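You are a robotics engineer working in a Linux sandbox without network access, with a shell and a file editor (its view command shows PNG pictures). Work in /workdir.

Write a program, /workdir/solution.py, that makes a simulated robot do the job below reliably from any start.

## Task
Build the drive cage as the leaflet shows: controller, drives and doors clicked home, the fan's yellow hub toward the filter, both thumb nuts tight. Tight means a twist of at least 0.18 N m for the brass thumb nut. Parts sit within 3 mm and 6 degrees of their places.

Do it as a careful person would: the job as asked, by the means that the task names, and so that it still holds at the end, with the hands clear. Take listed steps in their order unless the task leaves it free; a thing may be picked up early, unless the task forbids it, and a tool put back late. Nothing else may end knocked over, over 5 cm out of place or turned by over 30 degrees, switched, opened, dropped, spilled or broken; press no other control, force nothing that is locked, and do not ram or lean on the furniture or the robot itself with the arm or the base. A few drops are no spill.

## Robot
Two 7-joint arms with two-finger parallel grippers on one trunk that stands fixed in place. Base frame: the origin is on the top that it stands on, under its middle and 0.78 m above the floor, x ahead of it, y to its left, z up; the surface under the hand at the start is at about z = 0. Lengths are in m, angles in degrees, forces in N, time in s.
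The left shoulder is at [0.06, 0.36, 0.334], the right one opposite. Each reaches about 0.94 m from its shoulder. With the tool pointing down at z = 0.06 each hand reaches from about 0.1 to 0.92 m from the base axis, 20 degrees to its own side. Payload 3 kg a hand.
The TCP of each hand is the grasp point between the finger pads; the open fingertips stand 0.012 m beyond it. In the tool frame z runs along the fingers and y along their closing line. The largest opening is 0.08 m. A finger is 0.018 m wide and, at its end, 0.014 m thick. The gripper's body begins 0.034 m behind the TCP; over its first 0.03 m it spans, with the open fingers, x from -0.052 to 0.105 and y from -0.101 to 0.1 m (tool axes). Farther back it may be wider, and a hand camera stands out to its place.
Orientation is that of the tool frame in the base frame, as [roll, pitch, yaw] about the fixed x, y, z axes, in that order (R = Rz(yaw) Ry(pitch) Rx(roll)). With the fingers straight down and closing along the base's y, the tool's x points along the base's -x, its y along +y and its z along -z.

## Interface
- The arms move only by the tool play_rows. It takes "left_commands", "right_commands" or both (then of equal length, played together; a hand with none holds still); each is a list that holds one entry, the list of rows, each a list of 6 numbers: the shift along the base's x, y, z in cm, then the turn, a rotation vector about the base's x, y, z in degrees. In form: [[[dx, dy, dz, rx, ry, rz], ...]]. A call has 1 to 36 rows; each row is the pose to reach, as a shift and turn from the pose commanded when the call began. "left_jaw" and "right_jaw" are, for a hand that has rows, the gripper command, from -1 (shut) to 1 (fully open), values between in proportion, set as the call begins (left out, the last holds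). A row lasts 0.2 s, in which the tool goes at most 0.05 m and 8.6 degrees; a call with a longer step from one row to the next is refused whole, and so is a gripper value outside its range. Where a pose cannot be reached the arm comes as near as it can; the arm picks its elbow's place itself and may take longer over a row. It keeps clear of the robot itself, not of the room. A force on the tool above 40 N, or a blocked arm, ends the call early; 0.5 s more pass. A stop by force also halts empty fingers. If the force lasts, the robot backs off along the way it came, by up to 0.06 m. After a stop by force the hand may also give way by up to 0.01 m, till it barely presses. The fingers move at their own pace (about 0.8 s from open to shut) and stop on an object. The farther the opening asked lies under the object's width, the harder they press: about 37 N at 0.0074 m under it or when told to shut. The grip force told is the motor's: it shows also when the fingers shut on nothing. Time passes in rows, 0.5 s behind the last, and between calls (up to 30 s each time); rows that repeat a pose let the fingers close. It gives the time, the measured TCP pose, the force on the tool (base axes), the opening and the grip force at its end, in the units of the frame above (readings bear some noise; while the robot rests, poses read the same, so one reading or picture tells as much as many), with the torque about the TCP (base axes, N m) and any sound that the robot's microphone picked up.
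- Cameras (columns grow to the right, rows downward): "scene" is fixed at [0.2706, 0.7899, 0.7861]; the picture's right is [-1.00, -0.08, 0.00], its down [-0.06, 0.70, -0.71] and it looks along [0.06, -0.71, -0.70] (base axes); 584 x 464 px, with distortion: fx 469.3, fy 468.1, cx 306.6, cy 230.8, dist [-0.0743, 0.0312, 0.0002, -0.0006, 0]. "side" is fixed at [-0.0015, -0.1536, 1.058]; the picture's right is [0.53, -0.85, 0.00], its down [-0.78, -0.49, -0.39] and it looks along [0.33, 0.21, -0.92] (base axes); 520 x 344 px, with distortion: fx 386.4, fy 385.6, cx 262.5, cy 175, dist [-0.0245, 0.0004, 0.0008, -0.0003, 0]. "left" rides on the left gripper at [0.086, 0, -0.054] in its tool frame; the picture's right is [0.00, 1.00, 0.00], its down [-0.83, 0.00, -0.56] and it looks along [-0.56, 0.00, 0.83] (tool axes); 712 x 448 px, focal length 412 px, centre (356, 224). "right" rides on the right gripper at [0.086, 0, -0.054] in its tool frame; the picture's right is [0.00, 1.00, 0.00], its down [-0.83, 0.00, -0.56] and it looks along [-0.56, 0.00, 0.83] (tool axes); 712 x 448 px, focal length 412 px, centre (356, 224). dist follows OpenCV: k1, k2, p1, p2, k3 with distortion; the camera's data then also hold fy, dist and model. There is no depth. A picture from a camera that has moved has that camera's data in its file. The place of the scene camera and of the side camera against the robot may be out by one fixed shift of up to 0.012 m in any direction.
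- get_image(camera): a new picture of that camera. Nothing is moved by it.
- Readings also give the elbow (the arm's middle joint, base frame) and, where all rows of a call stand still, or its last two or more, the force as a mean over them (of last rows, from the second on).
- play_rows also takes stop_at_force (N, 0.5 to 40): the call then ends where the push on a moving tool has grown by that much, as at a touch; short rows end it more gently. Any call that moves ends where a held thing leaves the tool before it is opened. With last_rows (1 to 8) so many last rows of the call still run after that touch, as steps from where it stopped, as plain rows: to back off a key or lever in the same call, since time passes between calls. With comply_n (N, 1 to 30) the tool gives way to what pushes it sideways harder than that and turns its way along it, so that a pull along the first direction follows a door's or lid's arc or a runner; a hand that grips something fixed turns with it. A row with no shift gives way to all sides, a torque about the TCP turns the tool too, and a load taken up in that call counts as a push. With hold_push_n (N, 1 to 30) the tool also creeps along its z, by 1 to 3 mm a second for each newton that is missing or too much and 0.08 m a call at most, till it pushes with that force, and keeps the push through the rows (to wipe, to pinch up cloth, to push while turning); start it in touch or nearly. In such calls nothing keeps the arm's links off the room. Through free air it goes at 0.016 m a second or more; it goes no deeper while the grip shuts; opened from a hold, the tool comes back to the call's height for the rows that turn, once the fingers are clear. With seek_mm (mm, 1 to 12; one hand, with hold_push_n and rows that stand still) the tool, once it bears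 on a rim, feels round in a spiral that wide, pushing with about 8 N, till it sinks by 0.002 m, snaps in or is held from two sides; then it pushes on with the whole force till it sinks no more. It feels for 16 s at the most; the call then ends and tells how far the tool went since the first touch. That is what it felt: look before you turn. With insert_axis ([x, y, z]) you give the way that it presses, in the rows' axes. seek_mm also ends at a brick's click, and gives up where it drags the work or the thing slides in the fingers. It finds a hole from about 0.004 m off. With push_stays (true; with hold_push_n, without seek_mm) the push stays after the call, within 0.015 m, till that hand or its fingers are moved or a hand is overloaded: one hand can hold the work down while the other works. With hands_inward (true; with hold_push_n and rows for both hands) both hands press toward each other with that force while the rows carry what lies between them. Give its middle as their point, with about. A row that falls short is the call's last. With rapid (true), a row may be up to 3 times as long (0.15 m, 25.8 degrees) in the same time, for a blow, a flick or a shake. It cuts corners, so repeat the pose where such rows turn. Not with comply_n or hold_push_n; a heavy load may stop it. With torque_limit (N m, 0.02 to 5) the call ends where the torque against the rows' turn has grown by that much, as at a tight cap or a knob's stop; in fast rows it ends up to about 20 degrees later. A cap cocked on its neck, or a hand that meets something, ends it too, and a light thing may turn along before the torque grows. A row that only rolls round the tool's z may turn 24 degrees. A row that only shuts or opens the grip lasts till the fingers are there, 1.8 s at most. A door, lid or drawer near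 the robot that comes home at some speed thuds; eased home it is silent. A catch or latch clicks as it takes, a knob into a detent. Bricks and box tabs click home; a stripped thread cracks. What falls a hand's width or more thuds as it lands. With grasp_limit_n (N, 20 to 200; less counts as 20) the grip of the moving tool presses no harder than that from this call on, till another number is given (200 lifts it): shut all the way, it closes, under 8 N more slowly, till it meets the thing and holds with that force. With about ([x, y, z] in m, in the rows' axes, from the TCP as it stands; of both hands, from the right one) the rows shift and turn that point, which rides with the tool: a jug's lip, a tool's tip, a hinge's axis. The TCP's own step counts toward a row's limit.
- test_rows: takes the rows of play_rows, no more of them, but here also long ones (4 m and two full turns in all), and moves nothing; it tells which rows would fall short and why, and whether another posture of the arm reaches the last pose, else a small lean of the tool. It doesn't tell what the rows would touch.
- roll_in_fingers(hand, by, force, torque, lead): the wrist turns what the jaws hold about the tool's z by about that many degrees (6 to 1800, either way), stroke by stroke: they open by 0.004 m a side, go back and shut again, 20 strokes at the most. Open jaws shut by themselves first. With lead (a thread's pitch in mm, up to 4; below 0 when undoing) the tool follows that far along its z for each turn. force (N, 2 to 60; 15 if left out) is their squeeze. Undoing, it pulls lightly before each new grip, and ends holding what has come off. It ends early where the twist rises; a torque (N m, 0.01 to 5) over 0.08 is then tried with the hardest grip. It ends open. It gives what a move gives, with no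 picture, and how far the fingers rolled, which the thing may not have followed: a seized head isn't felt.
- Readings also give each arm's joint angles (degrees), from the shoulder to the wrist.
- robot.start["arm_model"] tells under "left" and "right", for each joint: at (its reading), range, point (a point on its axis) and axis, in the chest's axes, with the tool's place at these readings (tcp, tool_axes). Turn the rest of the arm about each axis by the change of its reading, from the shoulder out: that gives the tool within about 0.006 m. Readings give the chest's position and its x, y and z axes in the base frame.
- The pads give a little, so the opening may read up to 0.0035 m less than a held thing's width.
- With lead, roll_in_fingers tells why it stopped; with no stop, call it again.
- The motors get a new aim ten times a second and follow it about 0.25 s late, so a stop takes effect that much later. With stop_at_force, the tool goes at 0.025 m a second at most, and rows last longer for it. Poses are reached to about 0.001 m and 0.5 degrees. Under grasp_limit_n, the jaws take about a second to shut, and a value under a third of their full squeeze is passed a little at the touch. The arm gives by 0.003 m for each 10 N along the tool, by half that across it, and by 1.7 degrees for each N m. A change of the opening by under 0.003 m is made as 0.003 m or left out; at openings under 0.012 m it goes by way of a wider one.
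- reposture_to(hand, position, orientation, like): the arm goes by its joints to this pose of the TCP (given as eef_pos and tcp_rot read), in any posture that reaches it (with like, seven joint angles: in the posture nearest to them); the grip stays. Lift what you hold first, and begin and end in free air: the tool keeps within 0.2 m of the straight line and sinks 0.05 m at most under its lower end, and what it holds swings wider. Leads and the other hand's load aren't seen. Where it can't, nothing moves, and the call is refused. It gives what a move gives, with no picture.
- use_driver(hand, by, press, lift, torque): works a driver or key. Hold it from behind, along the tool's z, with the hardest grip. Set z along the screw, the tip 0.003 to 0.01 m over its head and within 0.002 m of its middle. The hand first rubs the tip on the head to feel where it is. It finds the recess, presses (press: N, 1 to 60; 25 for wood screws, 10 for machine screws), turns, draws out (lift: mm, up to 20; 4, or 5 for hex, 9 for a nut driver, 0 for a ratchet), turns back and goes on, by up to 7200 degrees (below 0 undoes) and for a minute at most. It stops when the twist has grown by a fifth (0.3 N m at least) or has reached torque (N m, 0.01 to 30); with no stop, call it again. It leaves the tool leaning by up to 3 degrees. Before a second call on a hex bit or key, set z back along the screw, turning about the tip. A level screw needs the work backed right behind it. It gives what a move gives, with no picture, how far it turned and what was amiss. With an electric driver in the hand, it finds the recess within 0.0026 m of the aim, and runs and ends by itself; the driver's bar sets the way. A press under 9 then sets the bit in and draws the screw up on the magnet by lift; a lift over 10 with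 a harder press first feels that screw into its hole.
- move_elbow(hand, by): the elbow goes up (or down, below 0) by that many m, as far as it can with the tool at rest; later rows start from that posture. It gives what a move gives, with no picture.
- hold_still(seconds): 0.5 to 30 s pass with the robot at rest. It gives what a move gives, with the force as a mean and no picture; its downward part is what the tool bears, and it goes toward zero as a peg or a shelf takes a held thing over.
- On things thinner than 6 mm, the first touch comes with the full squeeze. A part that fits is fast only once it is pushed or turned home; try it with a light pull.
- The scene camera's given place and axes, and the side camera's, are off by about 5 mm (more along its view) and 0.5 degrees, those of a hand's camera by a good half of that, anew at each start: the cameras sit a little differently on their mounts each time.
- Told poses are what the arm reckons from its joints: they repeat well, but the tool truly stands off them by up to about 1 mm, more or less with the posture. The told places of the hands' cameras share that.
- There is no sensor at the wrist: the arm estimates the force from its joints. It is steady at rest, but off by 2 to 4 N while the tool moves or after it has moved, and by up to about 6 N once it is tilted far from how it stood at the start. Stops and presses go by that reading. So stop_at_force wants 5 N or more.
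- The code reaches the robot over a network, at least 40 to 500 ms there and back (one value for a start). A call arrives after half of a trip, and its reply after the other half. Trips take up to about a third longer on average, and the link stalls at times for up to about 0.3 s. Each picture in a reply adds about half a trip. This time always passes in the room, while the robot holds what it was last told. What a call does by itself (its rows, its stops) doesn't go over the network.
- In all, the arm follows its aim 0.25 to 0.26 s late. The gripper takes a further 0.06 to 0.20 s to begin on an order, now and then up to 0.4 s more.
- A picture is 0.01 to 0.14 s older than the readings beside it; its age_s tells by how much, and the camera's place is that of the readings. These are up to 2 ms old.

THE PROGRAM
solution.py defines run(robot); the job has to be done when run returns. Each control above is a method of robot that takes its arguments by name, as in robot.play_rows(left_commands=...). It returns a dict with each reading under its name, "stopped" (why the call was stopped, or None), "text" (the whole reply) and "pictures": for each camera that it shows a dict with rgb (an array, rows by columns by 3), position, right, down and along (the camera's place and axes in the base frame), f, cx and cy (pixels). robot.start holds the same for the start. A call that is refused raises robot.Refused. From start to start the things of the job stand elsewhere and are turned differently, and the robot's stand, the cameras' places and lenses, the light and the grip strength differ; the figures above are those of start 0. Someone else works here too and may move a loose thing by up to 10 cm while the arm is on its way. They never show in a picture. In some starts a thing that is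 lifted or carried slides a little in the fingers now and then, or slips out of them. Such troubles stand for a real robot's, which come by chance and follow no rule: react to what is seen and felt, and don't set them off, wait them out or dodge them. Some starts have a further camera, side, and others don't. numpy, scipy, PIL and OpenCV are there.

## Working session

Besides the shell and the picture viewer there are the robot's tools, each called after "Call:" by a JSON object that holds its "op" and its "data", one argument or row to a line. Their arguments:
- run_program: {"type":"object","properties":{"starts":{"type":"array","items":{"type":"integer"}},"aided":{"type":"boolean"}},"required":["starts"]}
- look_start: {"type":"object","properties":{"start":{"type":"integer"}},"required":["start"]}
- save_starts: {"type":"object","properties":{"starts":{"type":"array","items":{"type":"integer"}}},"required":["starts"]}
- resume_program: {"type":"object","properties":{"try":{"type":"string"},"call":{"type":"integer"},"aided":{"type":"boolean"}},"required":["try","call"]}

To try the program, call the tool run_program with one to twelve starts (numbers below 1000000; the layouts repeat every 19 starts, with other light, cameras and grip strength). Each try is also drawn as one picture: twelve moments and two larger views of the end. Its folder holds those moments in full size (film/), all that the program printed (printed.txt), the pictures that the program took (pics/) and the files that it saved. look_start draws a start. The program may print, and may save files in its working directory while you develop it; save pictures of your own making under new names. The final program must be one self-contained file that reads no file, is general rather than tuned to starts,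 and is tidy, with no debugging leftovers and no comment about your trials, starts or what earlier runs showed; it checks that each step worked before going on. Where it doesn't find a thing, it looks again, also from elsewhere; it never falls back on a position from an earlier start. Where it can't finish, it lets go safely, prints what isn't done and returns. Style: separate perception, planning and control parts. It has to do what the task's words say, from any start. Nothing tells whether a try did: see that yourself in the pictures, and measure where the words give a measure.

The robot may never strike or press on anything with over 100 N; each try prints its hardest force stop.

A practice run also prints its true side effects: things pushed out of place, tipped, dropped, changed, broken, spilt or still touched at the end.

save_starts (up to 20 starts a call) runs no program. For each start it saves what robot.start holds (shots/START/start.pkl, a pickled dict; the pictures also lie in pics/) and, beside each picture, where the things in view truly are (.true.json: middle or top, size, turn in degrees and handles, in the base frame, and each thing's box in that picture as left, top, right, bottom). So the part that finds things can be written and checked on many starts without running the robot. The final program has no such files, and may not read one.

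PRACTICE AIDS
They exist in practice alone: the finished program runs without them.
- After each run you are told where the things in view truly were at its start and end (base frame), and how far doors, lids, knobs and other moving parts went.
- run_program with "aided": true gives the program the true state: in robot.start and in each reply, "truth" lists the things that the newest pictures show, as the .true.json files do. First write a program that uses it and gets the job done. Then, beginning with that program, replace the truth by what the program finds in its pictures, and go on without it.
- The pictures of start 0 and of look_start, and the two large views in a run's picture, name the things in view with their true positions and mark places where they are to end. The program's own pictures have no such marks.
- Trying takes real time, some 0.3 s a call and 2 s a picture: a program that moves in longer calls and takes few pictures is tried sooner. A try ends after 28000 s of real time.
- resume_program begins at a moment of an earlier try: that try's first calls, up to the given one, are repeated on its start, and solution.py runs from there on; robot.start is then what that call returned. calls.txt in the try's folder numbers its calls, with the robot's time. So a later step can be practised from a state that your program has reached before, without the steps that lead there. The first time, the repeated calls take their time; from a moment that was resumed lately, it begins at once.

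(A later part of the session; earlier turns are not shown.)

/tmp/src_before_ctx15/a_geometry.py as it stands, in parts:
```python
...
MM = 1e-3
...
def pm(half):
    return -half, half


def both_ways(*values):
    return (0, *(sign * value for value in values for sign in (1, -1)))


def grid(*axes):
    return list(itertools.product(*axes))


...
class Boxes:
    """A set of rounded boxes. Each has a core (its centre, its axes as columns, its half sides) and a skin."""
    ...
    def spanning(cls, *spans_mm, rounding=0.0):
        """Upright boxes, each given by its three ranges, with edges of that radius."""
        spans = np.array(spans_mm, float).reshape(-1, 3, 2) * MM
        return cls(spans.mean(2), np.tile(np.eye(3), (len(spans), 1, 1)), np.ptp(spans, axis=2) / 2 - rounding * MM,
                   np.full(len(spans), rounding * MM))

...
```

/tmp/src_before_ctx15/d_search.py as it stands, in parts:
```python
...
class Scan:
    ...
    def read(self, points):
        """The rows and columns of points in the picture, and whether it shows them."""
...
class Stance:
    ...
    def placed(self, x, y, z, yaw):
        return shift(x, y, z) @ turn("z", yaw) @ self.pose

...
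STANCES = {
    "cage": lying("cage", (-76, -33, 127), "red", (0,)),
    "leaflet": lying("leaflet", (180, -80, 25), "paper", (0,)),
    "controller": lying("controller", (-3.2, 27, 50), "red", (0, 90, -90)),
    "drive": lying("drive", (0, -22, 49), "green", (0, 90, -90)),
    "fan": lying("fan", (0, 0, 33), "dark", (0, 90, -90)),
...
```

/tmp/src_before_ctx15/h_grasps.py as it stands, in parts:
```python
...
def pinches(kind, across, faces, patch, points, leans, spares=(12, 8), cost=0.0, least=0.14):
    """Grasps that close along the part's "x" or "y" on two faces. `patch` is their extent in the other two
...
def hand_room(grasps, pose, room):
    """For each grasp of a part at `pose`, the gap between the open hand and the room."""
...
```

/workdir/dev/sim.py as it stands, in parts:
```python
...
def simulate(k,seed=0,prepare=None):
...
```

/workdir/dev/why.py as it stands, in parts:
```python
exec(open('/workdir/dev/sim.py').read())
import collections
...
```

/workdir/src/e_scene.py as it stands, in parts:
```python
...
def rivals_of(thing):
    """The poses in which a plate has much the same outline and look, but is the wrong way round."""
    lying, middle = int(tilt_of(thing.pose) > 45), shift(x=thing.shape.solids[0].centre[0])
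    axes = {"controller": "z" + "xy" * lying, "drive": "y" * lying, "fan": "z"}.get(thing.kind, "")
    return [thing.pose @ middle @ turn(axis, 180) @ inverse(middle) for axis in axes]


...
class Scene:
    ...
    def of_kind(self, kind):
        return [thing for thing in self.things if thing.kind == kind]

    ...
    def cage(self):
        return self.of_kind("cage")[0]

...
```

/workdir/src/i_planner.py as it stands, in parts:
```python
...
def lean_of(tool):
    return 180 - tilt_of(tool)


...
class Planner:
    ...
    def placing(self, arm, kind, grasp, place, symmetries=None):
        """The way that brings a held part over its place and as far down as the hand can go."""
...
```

```bash
cd /workdir; cat dev/sim.py | head -330
```

```text
"""offline kinematic harness: sim.py LAYOUT[:SEED] ... ; env SLIP, MOVE, FROM, V"""
exec(open('/workdir/dev/lib.py').read())
import types
SLIP=float(os.environ.get('SLIP',0)); MOVE=float(os.environ.get('MOVE',0))
class Body:
    def __init__(s,kind,pose): s.kind,s.pose,s.place,s.rise,s.shape,s.tight=kind,pose.copy(),None,0,SHAPES[kind],False
    def boxes(s): return HULLS[s.kind].at(s.pose)
class Fake:
    class Refused(Exception): pass
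    def __init__(s,start,state,seed):
        s.start=start; s.t=state['t']; s.rng=np.random.default_rng(seed); s.arms={h:Arm(h,start) for h in HANDS}; s.notes=[]
        for a,d in zip(s.arms.values(),state['arms']): a.q,a.gap=np.array(d['q']),d['gap']; a.aim=a.tool=d['tool']; s.step(a,a.tool) if setattr(a,'load',None) is None else 0; a.fall=None
        s.bodies=[Body(k,p) for k,p,*_ in state['things']]; s.cage=s.bodies[0]; s.extent=state['extent']; s.calls=0; s.drops=0; s.picks=0
        cy=s.cage.pose[1,3]; s.table=((-.05,.80),(cy-.605,cy+.48))
    def note(s,*a): s.notes.append(' '.join(map(fmt,a))); log('  ##',*a)
    def reply(s,stopped=None,text='',heard=None):
        r=dict(stopped=stopped,text=text+'t: ',t=s.t); s.calls+=1
        if heard: r['heard']=heard
        for h,a in s.arms.items():
            r.update({h+'_joint angles':a.q,h+'_finger_gap':a.gap,h+'_force':np.zeros(3),h+'_eef_pos':a.tool[:3,3],h+'_tcp_rot':Rotation.from_matrix(a.tool[:3,:3]).as_euler('xyz',degrees=True)})
        return r
    def setq(s,a,q):
        a.q=q; a.tool=a.linkage.state(q)[0][0]
        if a.load: a.load.pose=a.tool@inverse(a.hold)
    def check(s,a,what):
        o=[x for x in s.arms.values() if x is not a][0]
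        hand=(PALM.grown(-3)+finger_boxes(a.gap)).at(a.tool); links=a.body.boxes(a.q,slice(1,None)).grown(-8); load=a.load.boxes() if a.load else NO_BOXES
        things=[(b.kind,b.boxes()) for b in s.bodies if b is not a.load]+[('mast',MAST),('bases',a.body.base+o.body.base),('other',o.body.boxes(o.q).grown(-8)+(PALM+finger_boxes(o.gap)).at(o.tool)),
            ('table',Boxes.spanning((pm(2000),pm(2000),(-200,-1)))),('wall',Boxes.spanning((pm(2000),(s.table[1][0]/MM-600,s.table[1][0]/MM-150),pm(2000))))]
        allb=sum((b for _,b in things),NO_BOXES)
        for name,mine in (('hand',hand),('links',links),('load',load)):
            if mine.clearance(allb)<-1.2*MM:
                for k,b in things:
                    c=mine.clearance(b)
                    if c<-1.2*MM and not(name=='load' and (k=='cage' and a.load.pose[2,3]>.06 and tilt_of(a.load.pose)<5 or k.endswith('rest') and tilt_of(a.load.pose)<5)) and (name,k) not in s.seen and not(name=='hand' and a.gap<.001 and k in PRESS_POINTS and what=='rows'):
                        s.seen.add((name,k)); s.note('COLLISION',what,a.hand,name,k,c/MM,a.tool)
    def land(s,b,spread,tumble):
        R=b.pose[:3,:3]; st=[x for x in STANCES[b.kind] if x.steady]
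        if tumble: st=[x for x in st if x.tilt>0 or b.kind in('bar','nut')]; stance=st[s.rng.integers(len(st))]; yaw=s.rng.uniform(0,360)
        else: stance=max(STANCES[b.kind],key=lambda x:(b.pose@inverse(x.pose))[2,2]); yaw=heading(b.pose@inverse(stance.pose))
        if b.kind=='nut' and not tumble and 73<tilt_of(b.pose)<111:
            b.pose=shift(*b.pose[:2,3],.0128)@turn('z',np.degrees(np.arctan2(b.pose[1,2],b.pose[0,2])))@turn('y',90); return
        room=sum((o.boxes() for o in s.bodies if o is not b),MAST+s.arms['left'].body.base+s.arms['right'].body.base)
        for k in range(400):
            xy=b.pose[:2,3]+s.rng.normal(size=2)*(spread+k*.0005); p=stance.placed(*xy,0,yaw)
            if HULLS[b.kind].at(p).clearance(room)>0 and all(lo+.03<v<hi-.03 for v,(lo,hi) in zip(xy,s.table)): break
        b.pose=p
    def let_go(s,a,fell=False):
        b,a.load,a.fall=a.load,None,None
        for pl in s.job.places:
            for sym in pl.symmetries:
                d=inverse(s.cage.pose@pl.pose@sym)@b.pose
                if pl.kind==b.kind and np.linalg.norm(d[:2,3])<.003 and gap_between(d,np.eye(4))[1]<5 and d[2,3]<pl.entry+.01*fell:
                    b.place=pl; b.rise=.0062 if b.kind=='nut' else .0011*pl.clicks; b.pose=shift(z=b.rise)@s.cage.pose@pl.pose@sym; return
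        low=carry(b.pose,b.shape.corners)[:,2].min()
        if low>.03 and not fell: s.note('LETGO HIGH',b.kind,b.pose)
        s.land(b,.02 if low>.03 else 0,low>.03)
        if fell: s.drops+=1; log('  ## fell',b.kind,b.pose)
    def jaw(s,a,v):
        want=(v+1)*.04
        if a.load and want>a.gap+MM: s.let_go(a)
        if a.load: return
        for b in s.bodies:
            if b.kind=='nut' and b.place and want<.02 and np.linalg.norm(b.pose[:3,3]-a.tool[:3,3])<.015 and abs(a.gap-NUT_OPENING)<.001: a.gap=.0245; return
            if b.kind in TRUE_NAMES and want<a.gap and np.linalg.norm(b.pose[:3,3]-a.tool[:3,3])<.13:
                if want==0 and _near_is(b,a): b.pose=swivelled(b.pose,W.skew,a.tool[:3,3])
                l=carry(inverse(a.tool)@b.pose,skin_of(b.kind)); l=l[(np.abs(l[:,0])<.009)&(l[:,2]>-.0065)&(l[:,2]<.0122)&(np.abs(l[:,1])<a.gap/2+.002)]
                if len(l)>3 and np.ptp(l[:,1])>want:
                    b.pose=shift(*(a.tool[:3,1]*-(l[:,1].max()+l[:,1].min())/2))@b.pose
                    a.gap=np.ptp(l[:,1])-.0008; a.load=b; b.place=None; a.hold=inverse(b.pose)@a.tool; s.picks+=1
                    a.fall=s.rng.integers(2,7) if s.rng.random()<SLIP else None; a.slide=s.rng.random()<SLIP; return
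        a.gap=want
    def meddle(s,a):
        if a.load and a.load.pose[2,3]>.16 and a.slide:
            a.slide=False; a.hold=a.hold@turn('y',s.rng.uniform(-6,6))@shift(s.rng.uniform(-.002,.002),0,-s.rng.uniform(0,.004)); s.setq(a,a.q); log('  ## slid')
        if a.load and a.fall is not None:
            a.fall-=1
            if a.fall<=0 and a.load.pose[2,3]>.05: s.let_go(a,True); a.gap=0.; return True
        if s.rng.random()<MOVE:
            c=[b for b in s.bodies if b.kind in('door','nut') and b.place is None and all(b is not x.load and np.linalg.norm(x.tool[:3,3]-b.pose[:3,3])>.15 for x in s.arms.values())]
            if c: b=c[s.rng.integers(len(c))]; s.land(b,.05,False); log('  ## moved',b.kind,b.pose)
    def step(s,a,goal):
        q=a.q; L=a.linkage
        for _ in range(8):
            (tool,),(points,),(axes,)=L.state(q); e=np.r_[goal[:3,3]-tool[:3,3],cv2.Rodrigues(goal[:3,:3]@tool[:3,:3].T)[0].ravel()]
            if np.linalg.norm(e)<2e-5: break
            J=np.c_[np.cross(axes,tool[:3,3]-points),axes].T; q=np.clip(q+np.clip(np.degrees(J.T@np.linalg.solve(J@J.T+1e-5*np.eye(6),e)),-12,12),L.range[:,0],L.range[:,1])
        s.setq(a,q)
    def play_rows(s,stop_at_force=None,**k):
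        h=[h for h in HANDS if h+'_commands' in k][0]; a=s.arms[h]; rows=k[h+'_commands'][0]; A=a.aim; s.seen=set(); s.t+=.5+.2*len(rows)
        if 'torque_limit' in k:
            b=min([b for b in s.bodies if b.kind=='nut'],key=lambda b:np.linalg.norm(b.pose[:3,3]-a.tool[:3,3])); return s.reply('the torque grew' if b.tight else None)
        if h+'_jaw' in k: s.jaw(a,k[h+'_jaw'])
        for r in rows:
            P=frame(A[:3,3]+np.array(r[:3])/100,cv2.Rodrigues(np.radians(r[3:]))[0]@A[:3,:3]); s.step(a,P); a.aim=P
            stop="the force on the tool changed by as much as was asked; the commanded pose now lies on the row's line"
            if stop_at_force and a.gap<.001 and not a.load:
                for b in s.bodies:
                    if b.place and b.kind!='nut':
                        top=carry(b.pose,np.array(PRESS_POINTS[b.kind])*MM)
                        if np.linalg.norm(top[:2]-a.tool[:2,3])<.004 and a.tool[2,3]-FINGERTIP<top[2]:
                            snap=b.rise>0 and stop_at_force>15
                            if snap: b.pose=shift(z=-b.rise)@b.pose; b.rise=0
                            return s.reply(stop,heard='snap' if snap else None)
            if stop_at_force and a.load and carry(a.load.pose,a.load.shape.corners)[:,2].min()<-MM and r[2]<0: return s.reply(stop)
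            s.check(a,'rows')
        if gap_between(a.aim,a.tool)[0]>.003: s.note('SHORT',h,a.aim,a.q); return s.reply(text='out of reach')
        if s.meddle(a): a.aim=a.tool; return s.reply('the held thing left the tool')
        return s.reply()
    def reposture_to(s,hand,position,orientation,like):
        a=s.arms[hand]; o=[x for x in s.arms.values() if x is not a][0]; q0=a.q; q1=np.array(like); s.seen=set()
        path=q0+np.linspace(0,1,2+int(np.abs(q1-q0).max()/4))[:,None]*(q1-q0)
        if (a.body.boxes(path,slice(1,None))+PALM.at(a.linkage.state(path)[0])).clearance(o.body.boxes(o.q)+PALM.at(o.tool))<0: s.note('refused',hand); raise s.Refused()
        for q in path: s.setq(a,q); s.check(a,'swing')
        a.aim=frame(position,Rotation.from_euler('xyz',orientation,degrees=True).as_matrix()); s.step(a,a.aim); s.t+=.75+np.abs(q1-q0).max()/38
        s.meddle(a); return s.reply()
    def roll_in_fingers(s,hand,by,**k):
        a=s.arms[hand]; s.t+=by/15
        if a.load: s.let_go(a)
        b=min([b for b in s.bodies if b.kind=='nut'],key=lambda b:np.linalg.norm(b.pose[:3,3]-a.tool[:3,3]))
        d=min(b.rise,min(by,940)/360*MM); b.rise-=d; b.pose=shift(z=-d)@b.pose; s.step(a,shift(z=-d)@a.aim); a.aim=a.tool; a.gap=.032; b.tight=b.rise<1e-6
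        return s.reply(text='the twist at the wrist rose to the torque asked for' if b.tight else '')
    def hold_still(s,seconds): return s.reply()
    def visible(s,b,p):
        a=s.arms[p.hand]; cam=p.tool@a.mount; c=carry(b.pose,b.shape.centre); l=carry(inverse(cam),c)
        if l[2]<.02 or abs(l[0]/l[2])>.8 or abs(l[1]/l[2])>.5: return False
        for aim in [c]+list(carry(b.pose,b.shape.corners[::3]))[:6]:
            d=np.linalg.norm(aim-cam[:3,3]); pts=cam[:3,3]+np.linspace(.1,1-.012/d,40)[:,None]*(aim-cam[:3,3])
            room=sum((o.boxes() for o in s.bodies if o is not b and not o.kind.endswith('rest')),p.around)
            if Boxes.dots(pts).clearance(room)>0: return True
        return False
W=None
def _near_is(b,a): return W.target is not None and np.allclose(W.target.pose,b.pose,atol=1e-4)
_again=Planner.grasp_again
def _grasp_again(self,arm,thing,*a):
    W.target=Thing(thing.kind,thing.pose.copy()); g=_again(self,arm,thing,*a); W.skew=g.skew if g else 0; return g
Planner.grasp_again=_grasp_again
def _snap(self,arm):
    o=self.planner.partner(arm); W.t+=.3; W.pics+=1
    return types.SimpleNamespace(hand=arm.hand,tool=arm.tool,gap=arm.gap,around=MAST+arm.body.base+o.body.base+o.boxes(),balance=lambda g:None)
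Motion.snap=_snap
def _near(thing,within): 
    c=[b for b in W.bodies if b.kind==thing.kind and np.linalg.norm(b.pose[:3,3]-thing.pose[:3,3])<within]
    return min(c,key=lambda b:np.linalg.norm(b.pose[:3,3]-thing.pose[:3,3])) if c else None
def _track(self,thing,pictures):
    b=_near(thing,.014)
    if not b or not any(W.visible(b,p) for p in pictures) or b.kind!='nut' and gap_between(b.pose,thing.pose)[1]>20: return False
    thing.pose=b.pose.copy(); return True
def _discover(self,scans,kind,count,region=None):
    out=[]
    for b in W.bodies:
        if len(out)<count and b.kind==kind and b.place is None and not any(t.kind==kind and np.linalg.norm(t.pose[:3,3]-b.pose[:3,3])<.01 for t in self.scene.things) and any(W.visible(b,p) for p in scans):
            out.append(Thing(kind,b.pose.copy())); self.scene.things.append(out[-1])
    return out
def _rise(self,thing,pictures):
    b=[b for b in W.bodies if b.place is thing.place]
    return b[0].rise if b and any(W.visible(b[0],p) for p in pictures) else None
def _held(thing,tool,sights,anew):
    b=[a.load for a in W.arms.values() if a.load]
    return types.SimpleNamespace(pose=b[0].pose.copy() if b else thing.pose,support=.9*len(b),count=99)
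Vision.track,Vision.discover,Vision.rise_in_place,Vision.held_pose=_track,_discover,_rise,staticmethod(_held)
Vision.scans=lambda s,p,without=():p; Vision.sight=Vision.anchored=lambda s,p,without=():p; Vision.faces_right_way=lambda s,t,p:True
if os.path.exists('/workdir/dev/sim_more.py'): exec(open('/workdir/dev/sim_more.py').read())
def log_reply(c,r): DEV['t']=r['t']
def simulate(k,seed=0,prepare=None):
    global W
    start,state=pickle.load(open('/workdir/dev/states/%d.pkl'%k,'rb')); W=Fake(start,state,seed*100+k); W.pics=0; W.target=None; j=W.job=Job(W); dev_restore(j,state,True); j.done=0
    for a in j.arms: a.read(W.reply()); a.aim=a.tool
    DEV.update(job=j,t=W.t,t0=time.time(),log=open('/tmp/sim_%d_%d.log'%(k,seed),'w'))
    for pl in j.places[:int(os.environ.get('FROM',0))]:
        t=[t for t in j.scene.things if t.kind==pl.kind and t.place is None][0]; b=_near(t,.001); t.pose=j.scene.cage.pose@pl.pose; b.pose=t.pose.copy(); t.place=b.place=pl; j.done+=1
    if prepare: prepare(j)
    t0=time.process_time(); out='OK'; troubles=[]
    global print
    print=lambda *a,**k:(troubles.append(' '.join(map(str,a))) if 'file' not in k else __builtins__.print(*a,**k))
    try: j.build()
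    except Trouble as t: out='FAILED at %d: %s'%(j.done,t)
    except Exception: out=traceback.format_exc()[-700:]
    else: j.finish()
    del print
    if out=='OK' and not all(b.place and b.rise<1e-6 for b in W.bodies if b.kind in TRUE_NAMES): out='WRONG'
    import collections
    print('%d:%d'%(k,seed),out,'| cpu %.0f robot %.0f calls %d pics %d picks %d drops %d'%(time.process_time()-t0,W.t,W.calls,W.pics,W.picks,W.drops),dict(collections.Counter(troubles)),flush=True)
    for n in W.notes[:int(os.environ.get('V',4))]: print('     ',n[:170])
    return j
if __name__=='__main__' and sys.argv[0].endswith('sim.py'):
    for a in sys.argv[1:]: simulate(*map(int,a.split(':')))
```

```bash
cd /workdir; cat > /tmp/flat2.py <<'EOF'
import sys; sys.argv=['x']
exec(open('/workdir/dev/sim.py').read())
print_=lambda *a: sys.stdout.write(' '.join(map(fmt,a))+'\n')
SPEC={'controller':((-8,1),pm(55),46),'drive':(pm(3.5),pm(50),43),'fan':(pm(7.5),pm(35),29),'filter':(pm(2.5),(-64,46),38)}
TABLE=Boxes.spanning((pm(2000),pm(2000),(-200,0)))
import functools
@functools.cache
def cands(kind,si,lean):
    th,ln,h=SPEC[kind]; m=np.mean(th)
    G=pinches(kind,"y",pm(35),(th,ln),grid(m+np.array(both_ways(*np.arange(0.7,18,0.7))),[h,h+4,h-5]),(lean,-lean),(10,),0.6,least=0.02)
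    pose=STANCES[kind][si].placed(0,0,0,0)
    G=[g for g in G if lean_of(pose@g.hold)<56]
    best={}
    for g,r in zip(G,hand_room(G,pose,TABLE)):
        if r>1.04*MM and g.cost<best.get(g.family,(9,))[0]: best[g.family]=(g.cost,g)
    return [g for _,g in best.values()]
LE=(38,45,55,66,75)
for kind in SPEC:
    for si in (1,2):
        print_(kind,si,[(l,[round(1.6-g.cost,2) for g in cands(kind,si,l)]) for l in LE])
def prep(j):
    P=j.planner; line='cage %s '%(j.scene.cage.pose[:2,3]*1e3).round()
    for pi in range(7):
        place=j.places[pi]; t=j.scene.of_kind(place.kind)[-1] if place.kind!='drive' else [x for x in j.scene.of_kind('drive') if x.place is None][0]
        j.scene.things.remove(t)
        for si in (1,2):
            if pi in (2,3): continue
            line+=' %s%d%s '%(place.kind[:2],pi,'+-'[si-1])
            for l in LE:
                c=[min([w.cost for g in cands(place.kind,si,l) if (w:=P.placing(a,place.kind,g,place))],default=9.9) for a in j.arms]
                line+={(0,0):'.',(1,0):'L',(0,1):'R',(1,1):'B'}[(c[0]<9,c[1]<9)]
        j.scene.things.append(t)
        t.pose=j.scene.cage.pose@place.pose; t.place=place
    print_(line); raise SystemExit
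for k in range(19):
    try: simulate(k,prepare=prep)
    except SystemExit: pass
EOF
OMP_NUM_THREADS=1 timeout 560 python3 /tmp/flat2.py
```

```text
controller 1 [(38, [np.float64(0.15)]), (45, [np.float64(0.19)]), (55, [np.float64(0.22)]), (66, [np.float64(0.27), np.float64(0.27)]), (75, [np.float64(0.31), np.float64(0.31)])]
controller 2 [(38, []), (45, [np.float64(-0.14)]), (55, [np.float64(-0.13)]), (66, [np.float64(-0.12), np.float64(-0.12)]), (75, [np.float64(-0.1), np.float64(-0.1)])]
drive 1 [(38, [np.float64(-0.07)]), (45, [np.float64(-0.06)]), (55, [np.float64(-0.06)]), (66, [np.float64(-0.03), np.float64(-0.03)]), (75, [np.float64(0.02), np.float64(0.02)])]
drive 2 [(38, [np.float64(-0.07)]), (45, [np.float64(-0.06)]), (55, [np.float64(-0.06)]), (66, [np.float64(-0.03), np.float64(-0.03)]), (75, [np.float64(0.02), np.float64(0.02)])]
fan 1 [(38, [np.float64(0.34), np.float64(0.29)]), (45, [np.float64(0.41), np.float64(0.29)]), (55, [np.float64(0.42), np.float64(0.32)]), (66, [np.float64(0.48), np.float64(0.48), np.float64(0.35), np.float64(0.35)]), (75, [np.float64(0.53), np.float64(0.53), np.float64(0.34), np.float64(0.34)])]
fan 2 [(38, [np.float64(0.34), np.float64(0.29)]), (45, [np.float64(0.41), np.float64(0.29)]), (55, [np.float64(0.42), np.float64(0.32)]), (66, [np.float64(0.44), np.float64(0.44), np.float64(0.35), np.float64(0.35)]), (75, [np.float64(0.48), np.float64(0.48), np.float64(0.34), np.float64(0.34)])]
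filter 1 [(38, []), (45, [np.float64(-0.12)]), (55, [np.float64(-0.1)]), (66, [np.float64(-0.12), np.float64(-0.12)]), (75, [np.float64(-0.1), np.float64(-0.1)])]
filter 2 [(38, []), (45, [np.float64(-0.12)]), (55, [np.float64(-0.1)]), (66, [np.float64(-0.12), np.float64(-0.12)]), (75, [np.float64(-0.1), np.float64(-0.1)])]
cage [340. 130.]  co0+ BLLLL co0- .BBB. dr1+ BBL.L dr1- BB.BB dr4+ B..BB dr4- BBBB. fa5+ ...B. fa5- BBB.. fi6+ .BBB. fi6- .BBBB
cage [290. 180.]  co0+ ....L co0- .BBB. dr1+ R.... dr1- BB.BB dr4+ R.... dr4- BBBB. fa5+ ...B. fa5- BBB.. fi6+ .RBB. fi6- .BBBB
cage [340.  30.]  co0+ BBBBB co0- .BBB. dr1+ BBBBB dr1- BB.BB dr4+ B..BB dr4- BBBB. fa5+ ...B. fa5- BBB.. fi6+ .BBB. fi6- .BBBB
cage [290. -20.]  co0+ BBBBB co0- .BBB. dr1+ BBBBB dr1- BB.BB dr4+ B..BB dr4- BBBB. fa5+ ...B. fa5- BBB.. fi6+ .BBB. fi6- .LBBB
cage [290.  30.]  co0+ RRRBR co0- .BBB. dr1+ BBBBB dr1- BB.BB dr4+ B..BB dr4- BBBB. fa5+ ...B. fa5- BBB.. fi6+ .BBB. fi6- .BBBB
cage [340. 130.]  co0+ BLLLL co0- .BBB. dr1+ BBLLL dr1- BB.BB dr4+ B..BB dr4- BBBB. fa5+ ...B. fa5- BBB.. fi6+ .BBB. fi6- .BBBB
cage [340. -71.]  co0+ BBBBB co0- .BBB. dr1+ BBBBB dr1- BB.BB dr4+ B..BB dr4- BBBB. fa5+ ...B. fa5- BBB.. fi6+ .BBB. fi6- .BBRR
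cage [341.  30.]  co0+ BBBBB co0- .BBB. dr1+ BBBBB dr1- BB.BB dr4+ B..BB dr4- BBBB. fa5+ ...B. fa5- BBB.. fi6+ .BBB. fi6- .BBBB
cage [340.  30.]  co0+ BBBBB co0- .BBB. dr1+ BBBBB dr1- BB.BB dr4+ B..BB dr4- BBBB. fa5+ ...B. fa5- BBB.. fi6+ .BBB. fi6- .BBBB
cage [240.  79.]  co0+ RRR.. co0- .BBB. dr1+ RRBL. dr1- BB.BB dr4+ B..BB dr4- BBBB. fa5+ ...B. fa5- BBB.. fi6+ .BBB. fi6- .BBBB
cage [340.  30.]  co0+ BBBBB co0- .BBB. dr1+ BBBBB dr1- BB.BB dr4+ B..BB dr4- BBBB. fa5+ ...B. fa5- BBB.. fi6+ .BBB. fi6- .BBBB
cage [340. 130.]  co0+ BLLLL co0- .BBB. dr1+ BBLLL dr1- BB.BB dr4+ B..BB dr4- BBBB. fa5+ ...B. fa5- BBB.. fi6+ .BBB. fi6- .BBBB
cage [290. 130.]  co0+ RR... co0- .BBB. dr1+ RRR.. dr1- BB.BB dr4+ R..BB dr4- BBBB. fa5+ ...B. fa5- BBB.. fi6+ .BBB. fi6- .BBBB
cage [339. 130.]  co0+ BLLLL co0- .BBB. dr1+ BBLLL dr1- BB.BB dr4+ B..BB dr4- BBBB. fa5+ ...B. fa5- BBB.. fi6+ .BBB. fi6- .BBBB
cage [290.  30.]  co0+ RRBBR co0- .BBB. dr1+ BBBBB dr1- BB.BB dr4+ B..BB dr4- BBBB. fa5+ ...B. fa5- BBB.. fi6+ .BBB. fi6- .BBBB
cage [340.  80.]  co0+ BBB.. co0- .BBB. dr1+ BBBB. dr1- BB.BB dr4+ B..BB dr4- BBBB. fa5+ ...B. fa5- BBB.. fi6+ .BBB. fi6- .BBBB
cage [340.  30.]  co0+ BBBBB co0- .BBB. dr1+ BBBBB dr1- BB.BB dr4+ B..BB dr4- BBBB. fa5+ ...B. fa5- BBB.. fi6+ .BBB. fi6- .BBBB
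cage [340.  30.]  co0+ BBBBB co0- .BBB. dr1+ BBBBB dr1- BB.BB dr4+ B..BB dr4- BBBB. fa5+ ...B. fa5- BBB.. fi6+ .BBB. fi6- .BBBB
cage [340.  30.]  co0+ BBBB. co0- .BBB. dr1+ BBBBB dr1- BB.BB dr4+ B..BB dr4- BBBB. fa5+ ...B. fa5- BBB.. fi6+ .BBB. fi6- .BBBB
```

```bash
cd /workdir; sed -n 185,213p src/d_search.py; grep -h "## fell" /tmp/sim_185_0.log /tmp/sim_187_0.log /tmp/sim_165_0.log | head; cat /tmp/d185.py; grep -l "controller" runs/*/printed.txt | xargs grep -h "^controller:\|^drive:\|^filter:" | sort | uniq -c | sort -rn | head -30
```

```text
        marks = self.seeds(scans, region, base, occupied)
        yaws = np.arange(0, self.yaws, 12.0 if self.shape.radius < 0.1 else 5.0)
        back = np.exp(1j * np.radians(yaws)) * (self.mark[0] + 1j * self.mark[1])
        places = np.stack(np.broadcast_arrays(marks[:, :1] - back.real, marks[:, 1:2] - back.imag, base, yaws), -1)
        places = places.reshape(-1, 4)
        scores = np.concatenate([self.scores(places[i:i + 1500], scans) for i in range(0, len(places), 1500)] or [[]])
        likely = np.argsort(-scores)[:2000]
        if len(likely):
            gaps = HULLS[self.kind].at([self.placed(*place) for place in places[likely]]).clearances(occupied, far=0.0)
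            places, scores = places[likely], scores[likely] * (gaps.reshape(len(likely), -1).min(1) > -6 * MM)
        found, random = [], np.random.default_rng(0)
        while len(found) < count and scores.max(initial=0) > 0.2:
            best = places[scores.argmax()]
            scores[(np.linalg.norm(places[:, :2] - best[:2], axis=1) < 0.012 + self.shape.radius / 10)
                   & (np.abs((places[:, 3] - best[3] + self.yaws / 2) % self.yaws - self.yaws / 2) < 40)] = 0
            size, stride = 1.0, max(3 * MM, self.shape.radius / 15)
            while size > 0.15:
                trials = best + size * random.normal(size=(50, 4)) * [stride, stride, 2 * MM * (self.top < 0.04), 4]
                trials[0], trials[:, 2] = best, np.clip(trials[:, 2], 0, 0.02)
                merits = self.scores(trials, scans)
                best, size = trials[merits.argmax()], size * (1.0 if merits.max() > merits[0] + 0.01 else 0.6)
            found.append((merits.max(), self.placed(*best)))
        return found


def lying(kind, mark_mm, mark_tint, tilts, yaws=360):
    return [Stance(kind, turn("y", tilt), mark_mm, mark_tint, yaws) for tilt in tilts]


[21 1]   ## fell controller <381.3 359.6 4.1|62.9 -90.0 0.0>
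[20 1]   ## fell controller <301.0 295.5 4.1|-164.6 -90.0 0.0>
import sys; sys.argv=['x']
exec(open('/workdir/dev/sim.py').read())
print_=lambda *a: sys.stdout.write(' '.join(map(fmt,a))+'\n')
def prep(j):
    t=j.scene.of_kind('controller')[0]; P=j.planner; place=j.places[0]
    for si in (1,2):
      for yaw in (0,90,180,270):
        t.pose=STANCES['controller'][si].placed(.55,.42,0,yaw); t0=time.time()
        O=P.grasp_options(t,j.arms[:1]); print_('pose',t.pose,len(O))
        for c,a,g in O:
            pl=P.placing(a,'controller',g,place); pk=P.picking(a,t,g)
            print_('   ',c,g.family,g.hold,'placing',pl and pl.cost,P.lowest_rise(a,g,place,j.scene.cage.pose@place.pose),'picking',pk and pk.cost)
        if yaw==0 and si==1: continue
    raise SystemExit
simulate(185,prepare=prep)
     18 controller: no hand can take a controller
     16 controller: no hand can take it as it lies
      8 controller: no hand can press it
      7 controller: there is no free way for the right arm
      5 controller: the fingers met something
      3 controller: it isn't in its place
      2 controller: the left arm was stopped: stopped in row 4 (left hand): the held thing left the tool; the commanded pose is now the measured one
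      2 controller: it isn't where it was
      1 drive: the right arm fell short
      1 drive: the hand met something
      1 drive: it isn't where it was
      1 controller: the left arm was stopped: stopped in row 7 (left hand): the held thing left the tool; the commanded pose is now the measured one
      1 controller: the left arm was stopped: stopped in row 6 (left hand): the held thing left the tool; the commanded pose is now the measured one
      1 controller: the fingers didn't close on it
      1 controller: it can't be made out in the fingers
```

```bash
cd /workdir; ls runs | awk -F_ '{print $1}' | uniq -c | tr '\n' ' '; echo; grep -c "left the tool" runs/*/printed.txt | grep -v ":0" | head -60; cat dev/debug.py | head -120
```

```text
      1 002       1 003       1 004       1 005       1 006       1 007       1 008       1 009       1 010       1 011       1 012       7 013       1 014       1 015       1 016       1 017       1 018       1 019       1 020       1 021       1 022       1 023       9 024       6 025       6 026       3 027       6 028       1 029       1 030       1 031       6 032       1 033       1 034       5 035       6 036       5 037       7 038       7 039       1 040       1 041       1 042       7 043       7 044       1 045       1 046       1 047       7 048       7 049       7 050 
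runs/005_start0/printed.txt:1
runs/016_start0/printed.txt:1
runs/019_start0/printed.txt:2
runs/020_start0/printed.txt:1
runs/021_start0/printed.txt:1
runs/027_start0/printed.txt:1
runs/028_start2/printed.txt:1
runs/028_start6/printed.txt:1
runs/028_start8/printed.txt:1
runs/032_start4/printed.txt:1
runs/032_start8/printed.txt:1
runs/036_start3/printed.txt:2
runs/038_start22/printed.txt:1
runs/038_start31/printed.txt:1
runs/038_start34/printed.txt:1
runs/039_start40/printed.txt:4
runs/039_start42/printed.txt:1
runs/039_start47/printed.txt:2
runs/042_start47/printed.txt:2
runs/043_start23/printed.txt:2
runs/043_start26/printed.txt:1
runs/044_start28/printed.txt:1
runs/044_start29/printed.txt:1
runs/044_start32/printed.txt:1
runs/044_start50/printed.txt:3
runs/044_start52/printed.txt:1
runs/049_start57/printed.txt:1
runs/049_start66/printed.txt:2
runs/050_start67/printed.txt:1
runs/050_start69/printed.txt:3
runs/050_start85/printed.txt:1
import pickle, time, os, glob, traceback
import warnings; warnings.filterwarnings("ignore", message="Gimbal")
np.set_printoptions(precision=2, suppress=True, linewidth=170)
DEV = dict(t=0.0, truth=[], log=open('log.txt', 'w'), rec=open('record.pkl', 'wb'), n=0, t0=time.time())
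TRUE_NAMES = {'controller': 'controller board', 'drive': 'slim drive', 'fan': 'cage fan', 'filter': 'dust filter', 'door': 'bay door', 'bar': 'lock bar', 'nut': 'brass thumb nut'}
def fmt(v):
    if isinstance(v, np.ndarray) and v.shape == (4, 4):
        return "<%s|%s>" % (" ".join("%.1f" % x for x in v[:3, 3] * 1e3), " ".join("%.1f" % x for x in Rotation.from_matrix(v[:3, :3]).as_euler('xyz', degrees=True)))
    return "%.2f" % v if isinstance(v, (float, np.floating)) else str(v)
def log(*a):
    print("[%.0f %.0f]" % (DEV['t'], time.time() - DEV['t0']), *map(fmt, a), file=DEV['log'], flush=True)
def dev_state():
    j = DEV['job']; th = j.scene.things
    def g(x): return None if x is None else dict(x.__dict__)
    return dict(t=DEV['t'], things=[(t.kind, t.pose, t.merit, None if t.place is None else j.places.index(t.place), {k: v for k, v in t.__dict__.items() if isinstance(v, (bool, int, float)) and k != 'merit'}) for t in th],
                extent=j.scene.extent, clutter=j.scene.clutter, surveyed=j.scene.surveyed, mounts=j.vision.mounts, greys=j.vision.greys, done=j.done, clicks=j.motion.clicks,
                job={k: v for k, v in j.__dict__.items() if isinstance(v, (bool, int, float, dict)) }, lost=[(t.kind, t.pose) for t in j.scene.lost],
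                arms=[dict(aim=a.aim, tool=a.tool, q=a.q, gap=a.gap, mount=a.mount, load=th.index(a.load) if a.load in th else None, grasp=g(a.grasp)) for a in j.arms])
def dev_restore(j, s, readings=False):
    j.scene.things = []
    for kind, pose, merit, place, more in s['things']:
        t = Thing(kind, pose, merit); t.place = None if place is None else j.places[place]; t.__dict__.update({k: v for k, v in more.items() if k != "set_down"}); j.scene.things.append(t)
    j.scene.extent, j.scene.surveyed, j.vision.mounts, j.vision.greys, j.done, j.motion.clicks = s['extent'], s['surveyed'], s['mounts'], s['greys'], s['done'], s['clicks']
    j.scene.clutter = s.get('clutter', np.zeros((0, 3))); j.__dict__.update(s['job']); j.scene.lost = [Thing(*t) for t in s.get('lost', [])]
    for a, d in zip(j.arms, s['arms']):
        a.aim, a.mount = d['aim'], d['mount']
        if readings: a.tool, a.q, a.gap = d['tool'], d['q'], d['gap']
        if d['load'] is not None:
            a.load = j.scene.things[d['load']]; a.grasp = Grasp(None, 0, 0); a.grasp.__dict__.update(d['grasp'])
def dev_records(folder):
    out = []
    with open(folder + '/record.pkl', 'rb') as f:
        while True:
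            try: out.append(pickle.load(f))
            except (EOFError, pickle.UnpicklingError): return out
def log_before():
    pickle.dump(('state', dev_state()), DEV['rec']); DEV['rec'].flush()
def log_reply(control, reply):
    DEV['t'] = reply['t']; DEV['reply'] = reply
    head = reply['text'][:reply['text'].index('t: ')].strip()
    extra = {k: v for k, v in reply.items() if k not in DEV['keys'] and k != 'truth' and 'joints allow' not in k and 'mean force' not in k and 'stopped in' not in k and 'stops so far' not in k and 'stopped (' not in k}
    if head or extra or reply['stopped']:
        log('   !', control, (head or reply['stopped'] or '').replace("; the commanded pose now lies on the row's line, as far along as the tool got", ' (line)').replace('the force on the tool changed by as much as was asked', 'FORCE'), extra or '', *[a.force for a in DEV['job'].arms])
def log_picture(reply, picture):
    data = reply['pictures'][picture.hand]; DEV['truth'] = reply.get('truth', []); DEV['n'] += 1
    small = {k: v for k, v in data.items() if k != 'rgb'}; small['png'] = cv2.imencode('.png', np.asarray(data['rgb'], np.uint8))[1]
    picture.n = DEV['n']; log('    pic', DEV['n'], picture.hand)
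    pickle.dump(('picture', DEV['n'], small, picture.hand, picture.tool, picture.gap, picture.robot, DEV['truth'], dev_state()), DEV['rec']); DEV['rec'].flush()
    DEV.setdefault('seen', []).append(DEV['truth'])
def nearest_truth(thing, truth):
    c = [t for t in truth if t['name'] == TRUE_NAMES.get(thing.kind)]
    if not c: return ''
    t = min(c, key=lambda t: np.linalg.norm(np.array(t['centre']) - thing.pose[:3, 3]))
    return "err %s yaw %s tilt %s" % (np.round((thing.pose[:3, 3] - t['centre']) * 1e3, 1), t['yaw'], t['tilt'])
def log_truth(thing):
    if DEV['truth']: log('      truth', thing.kind, nearest_truth(thing, DEV['truth']))

def log_scene(s):
    truth = [t for ts in DEV.get('seen', []) for t in ts]
    for t in s.scene.things: log('   ', t.kind, t.merit, t.pose, nearest_truth(t, truth))
def log_begin(job, robot):
    DEV['job'] = job; DEV['keys'] = set(robot.start) | {'arm_model'}; DEV['t'] = robot.start['t']
    if robot.start['t'] > 0.01:
        states = [r[1] for r in dev_records('/workdir/runs/' + open('/workdir/dev/resume.txt').read().strip()) if r[0] == 'state']
        s = min(states, key=lambda s: abs(s['t'] - robot.start['t'])); log('resumed at', s['t'], robot.start['t'])
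        dev_restore(job, s)
real_run = run
def run(robot):
    if robot.start['t'] > 0.01:
        first = pickle.load(open('/workdir/runs/' + open('/workdir/dev/resume.txt').read().strip() + '/start.pkl', 'rb'))
        robot.start['arm_model'] = first['arm_model']; robot.start['pictures'] = first['pictures']
    pickle.dump({k: v for k, v in robot.start.items()}, open('start.pkl', 'wb'))
    try: real_run(robot)
    except SystemExit: log_before()
    except Exception: log(traceback.format_exc()); print(traceback.format_exc()[-900:])
    print('real time %.0f s, robot %.0f s, %d pictures' % (time.time() - DEV['t0'], DEV['t'], DEV['n']))
```

```bash
cd /workdir; ls dev /tmp/*.py | tr '\n' ' '; echo; for r in 029 030 031 033 034 040 041 042 045 046 047; do for d in runs/${r}_*; do echo "$d: $(head -c 300 $d/printed.txt | tr '\n' '|' | cut -c1-200)"; done; done; cat src/g_clearance.py
```

```text
/tmp/a.py /tmp/armgap.py /tmp/b.py /tmp/d127.py /tmp/d135.py /tmp/d135b.py /tmp/d147.py /tmp/d185.py /tmp/e.py /tmp/e1.py /tmp/ed1.py /tmp/flat.py /tmp/flat2.py /tmp/lay.py /tmp/show.py /tmp/st2.py /tmp/st3.py /tmp/t.py /tmp/t1.py /tmp/t2.py /tmp/t3.py /tmp/t4.py /tmp/t5.py /tmp/t6.py /tmp/tidy1.py /tmp/tidy2.py /tmp/tidy3.py /tmp/tidy4.py /tmp/tidy5.py /tmp/v1.py /tmp/x1.py /tmp/x_nut.py  dev: ba.py base.py build.py cal0.pkl debug.py ed.py exp.py fingers.pkl lg.sh lib.py loc_cases.txt mklay.py mkstates.py mont.py mount0.pkl par.sh resume.txt rs.sh sim.py sim_more.py solution_final_050.py st_lower.py states t_check.py t_checks.py t_final.py t_fing.py t_fing2.py t_flip.py t_held.py t_loc.py t_mount.py t_odd.py t_plan.py t_polish.py t_survey.py t_track.py t_tracks.py tools.py truth.py unused.py why.py x_drop.py x_release.py x_survey.py x_two.py 
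runs/029_start3: real time 292 s, robot 815 s, 0 pictures|
runs/030_start8: real time 226 s, robot 652 s, 0 pictures|
runs/031_start8: real time 5 s, robot 655 s, 0 pictures|
runs/033_start4: real time 385 s, robot 1366 s, 4 pictures|
runs/034_start4: real time 187 s, robot 1523 s, 0 pictures|
runs/040_start42: controller: no hand can take it as it lies|~~~~~^^^^^^^|  File "solution.py", line 2847, in advance|    elif plan := self.planner.next_pick(loose, place, self.handler.last_arm):|                 ~~~~~
runs/041_start42: controller: no hand can take it as it lies|controller: no hand can take it as it lies|real time 153 s, robot 493 s, 36 pictures|
runs/042_start47: nut: the fingers didn't close on it|nut: the right arm was stopped: stopped in row 4 (right hand): the held thing left the tool; the commanded pose is now the measured one|nut: it caught on the way in
runs/045_start28: real time 237 s, robot 661 s, 4 pictures|
runs/046_start28: real time 33 s, robot 713 s, 6 pictures|
runs/047_start28: door: it doesn't go home|real time 43 s, robot 745 s, 14 pictures|


PALM = Boxes.spanning((pm(22), pm(103), (-62, -34)), (pm(31), pm(103), (-100, -62)), (pm(30), pm(92), (-152, -100)),
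                      ((-52, -20), pm(19), (-88, -46)), ((71, 113), pm(15), (-88, -45)), ((20, 75), pm(11), (-95, -56)),
                      (pm(45), pm(45), (-160, -98))).grown(3)


def finger_boxes(opening):
    face = opening / MM / 2
    return Boxes.spanning(*[(pm(width), (s * (face + inner), s * (face + outer)), span) for s in (-1, 1)
                            for width, inner, outer, span in ((9.2, 0, 14, (-6.5, 12.2)), (10, 2, 17, (-11, -6.5)),
                                                              (10.5, 2, 21.5, (-17, -11)), (10.5, 2, 26, (-36, -17)))])


def hand_boxes(opening):
    return PALM + finger_boxes(opening)


ROLLING = Boxes.spanning((pm(110), pm(110), (-100, -34)))  # the room that the hand sweeps as it rolls
PALM_SHAPE = Shape([Solid(corners / MM, "finger", plain=True) for corners in PALM.grown(-2).corners()])


class ArmBody:
    """The links of an arm as boxes, each with its margin."""

    def __init__(self, linkage):
        self.linkage = linkage
        points, axes = linkage.points, linkage.axes
        upward = axes[2] * np.sign(axes[2] @ (points[3] - points[0]))
        forward = axes[4] * np.sign(axes[4] @ (points[4] - points[3]))
        inward = -axes[5] * np.sign(points[0, 1])  # the arms are mirror images, and each forearm bulges inward
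        along = linkage.tool[:3, 2]
        knuckle = points[6] + along * ((points[4] - points[6]) @ along)

        def link(index, origin, y, z, rounding, *spans):
            pose = frame(origin, np.c_[np.cross(y, z), y, z])
            return index, Boxes.spanning(*spans, rounding=rounding).grown(8).at(pose)

        self.links = [
            link(0, points[0], axes[1], UP, 35, (pm(56), pm(130), pm(56)), (pm(56), pm(105), (-140, 0))),
            link(2, points[0], axes[3], upward, 45, (pm(56), pm(56), (100, 330))),
            link(2, points[3], axes[3], upward, 35, (pm(56), pm(112), pm(56))),
            link(4, points[4], axes[5], forward, 45, (pm(56), pm(56), (-410, -150))),
            link(4, points[4], inward, forward, 25, (pm(46), (-10, 130), (-220, 48))),
            link(5, points[4], axes[5], along, 15, (pm(46), pm(52), pm(48))),
            link(5, knuckle, axes[5], along, 25, (pm(45), pm(45), (-84, 70)))]
        x, y = points[0, :2] / MM
        self.base = (Boxes.spanning(((x - 160, x + 75), (y - 97, y + 97), (-30, 65)), rounding=20)
                     + Boxes.spanning(((x - 130, x + 62), (y - 62, y + 62), (0, 160)),
                                      ((x - 60, x + 60), (y - 60, y + 60), (0, 395)), rounding=50)).grown(3)

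    def placed(self, q, which):
        turns, shifts = self.linkage.links(q)
        poses = np.tile(np.eye(4), turns.shape[:2] + (1, 1))
        poses[..., :3, :3], poses[..., :3, 3] = turns, shifts
        return [boxes.at(poses[:, index]) for index, boxes in self.links[which]]

    def boxes(self, q, which=slice(None)):
        return sum(self.placed(q, which), NO_BOXES)

    def gaps(self, paths, room, far):
        """For each posture of some paths, the gap between the links beyond the shoulder and the room."""
        return np.min([boxes.clearances(room, far) for boxes in self.placed(paths.reshape(-1, 7), slice(1, None))],
                      axis=0).reshape(paths.shape[:2])
```

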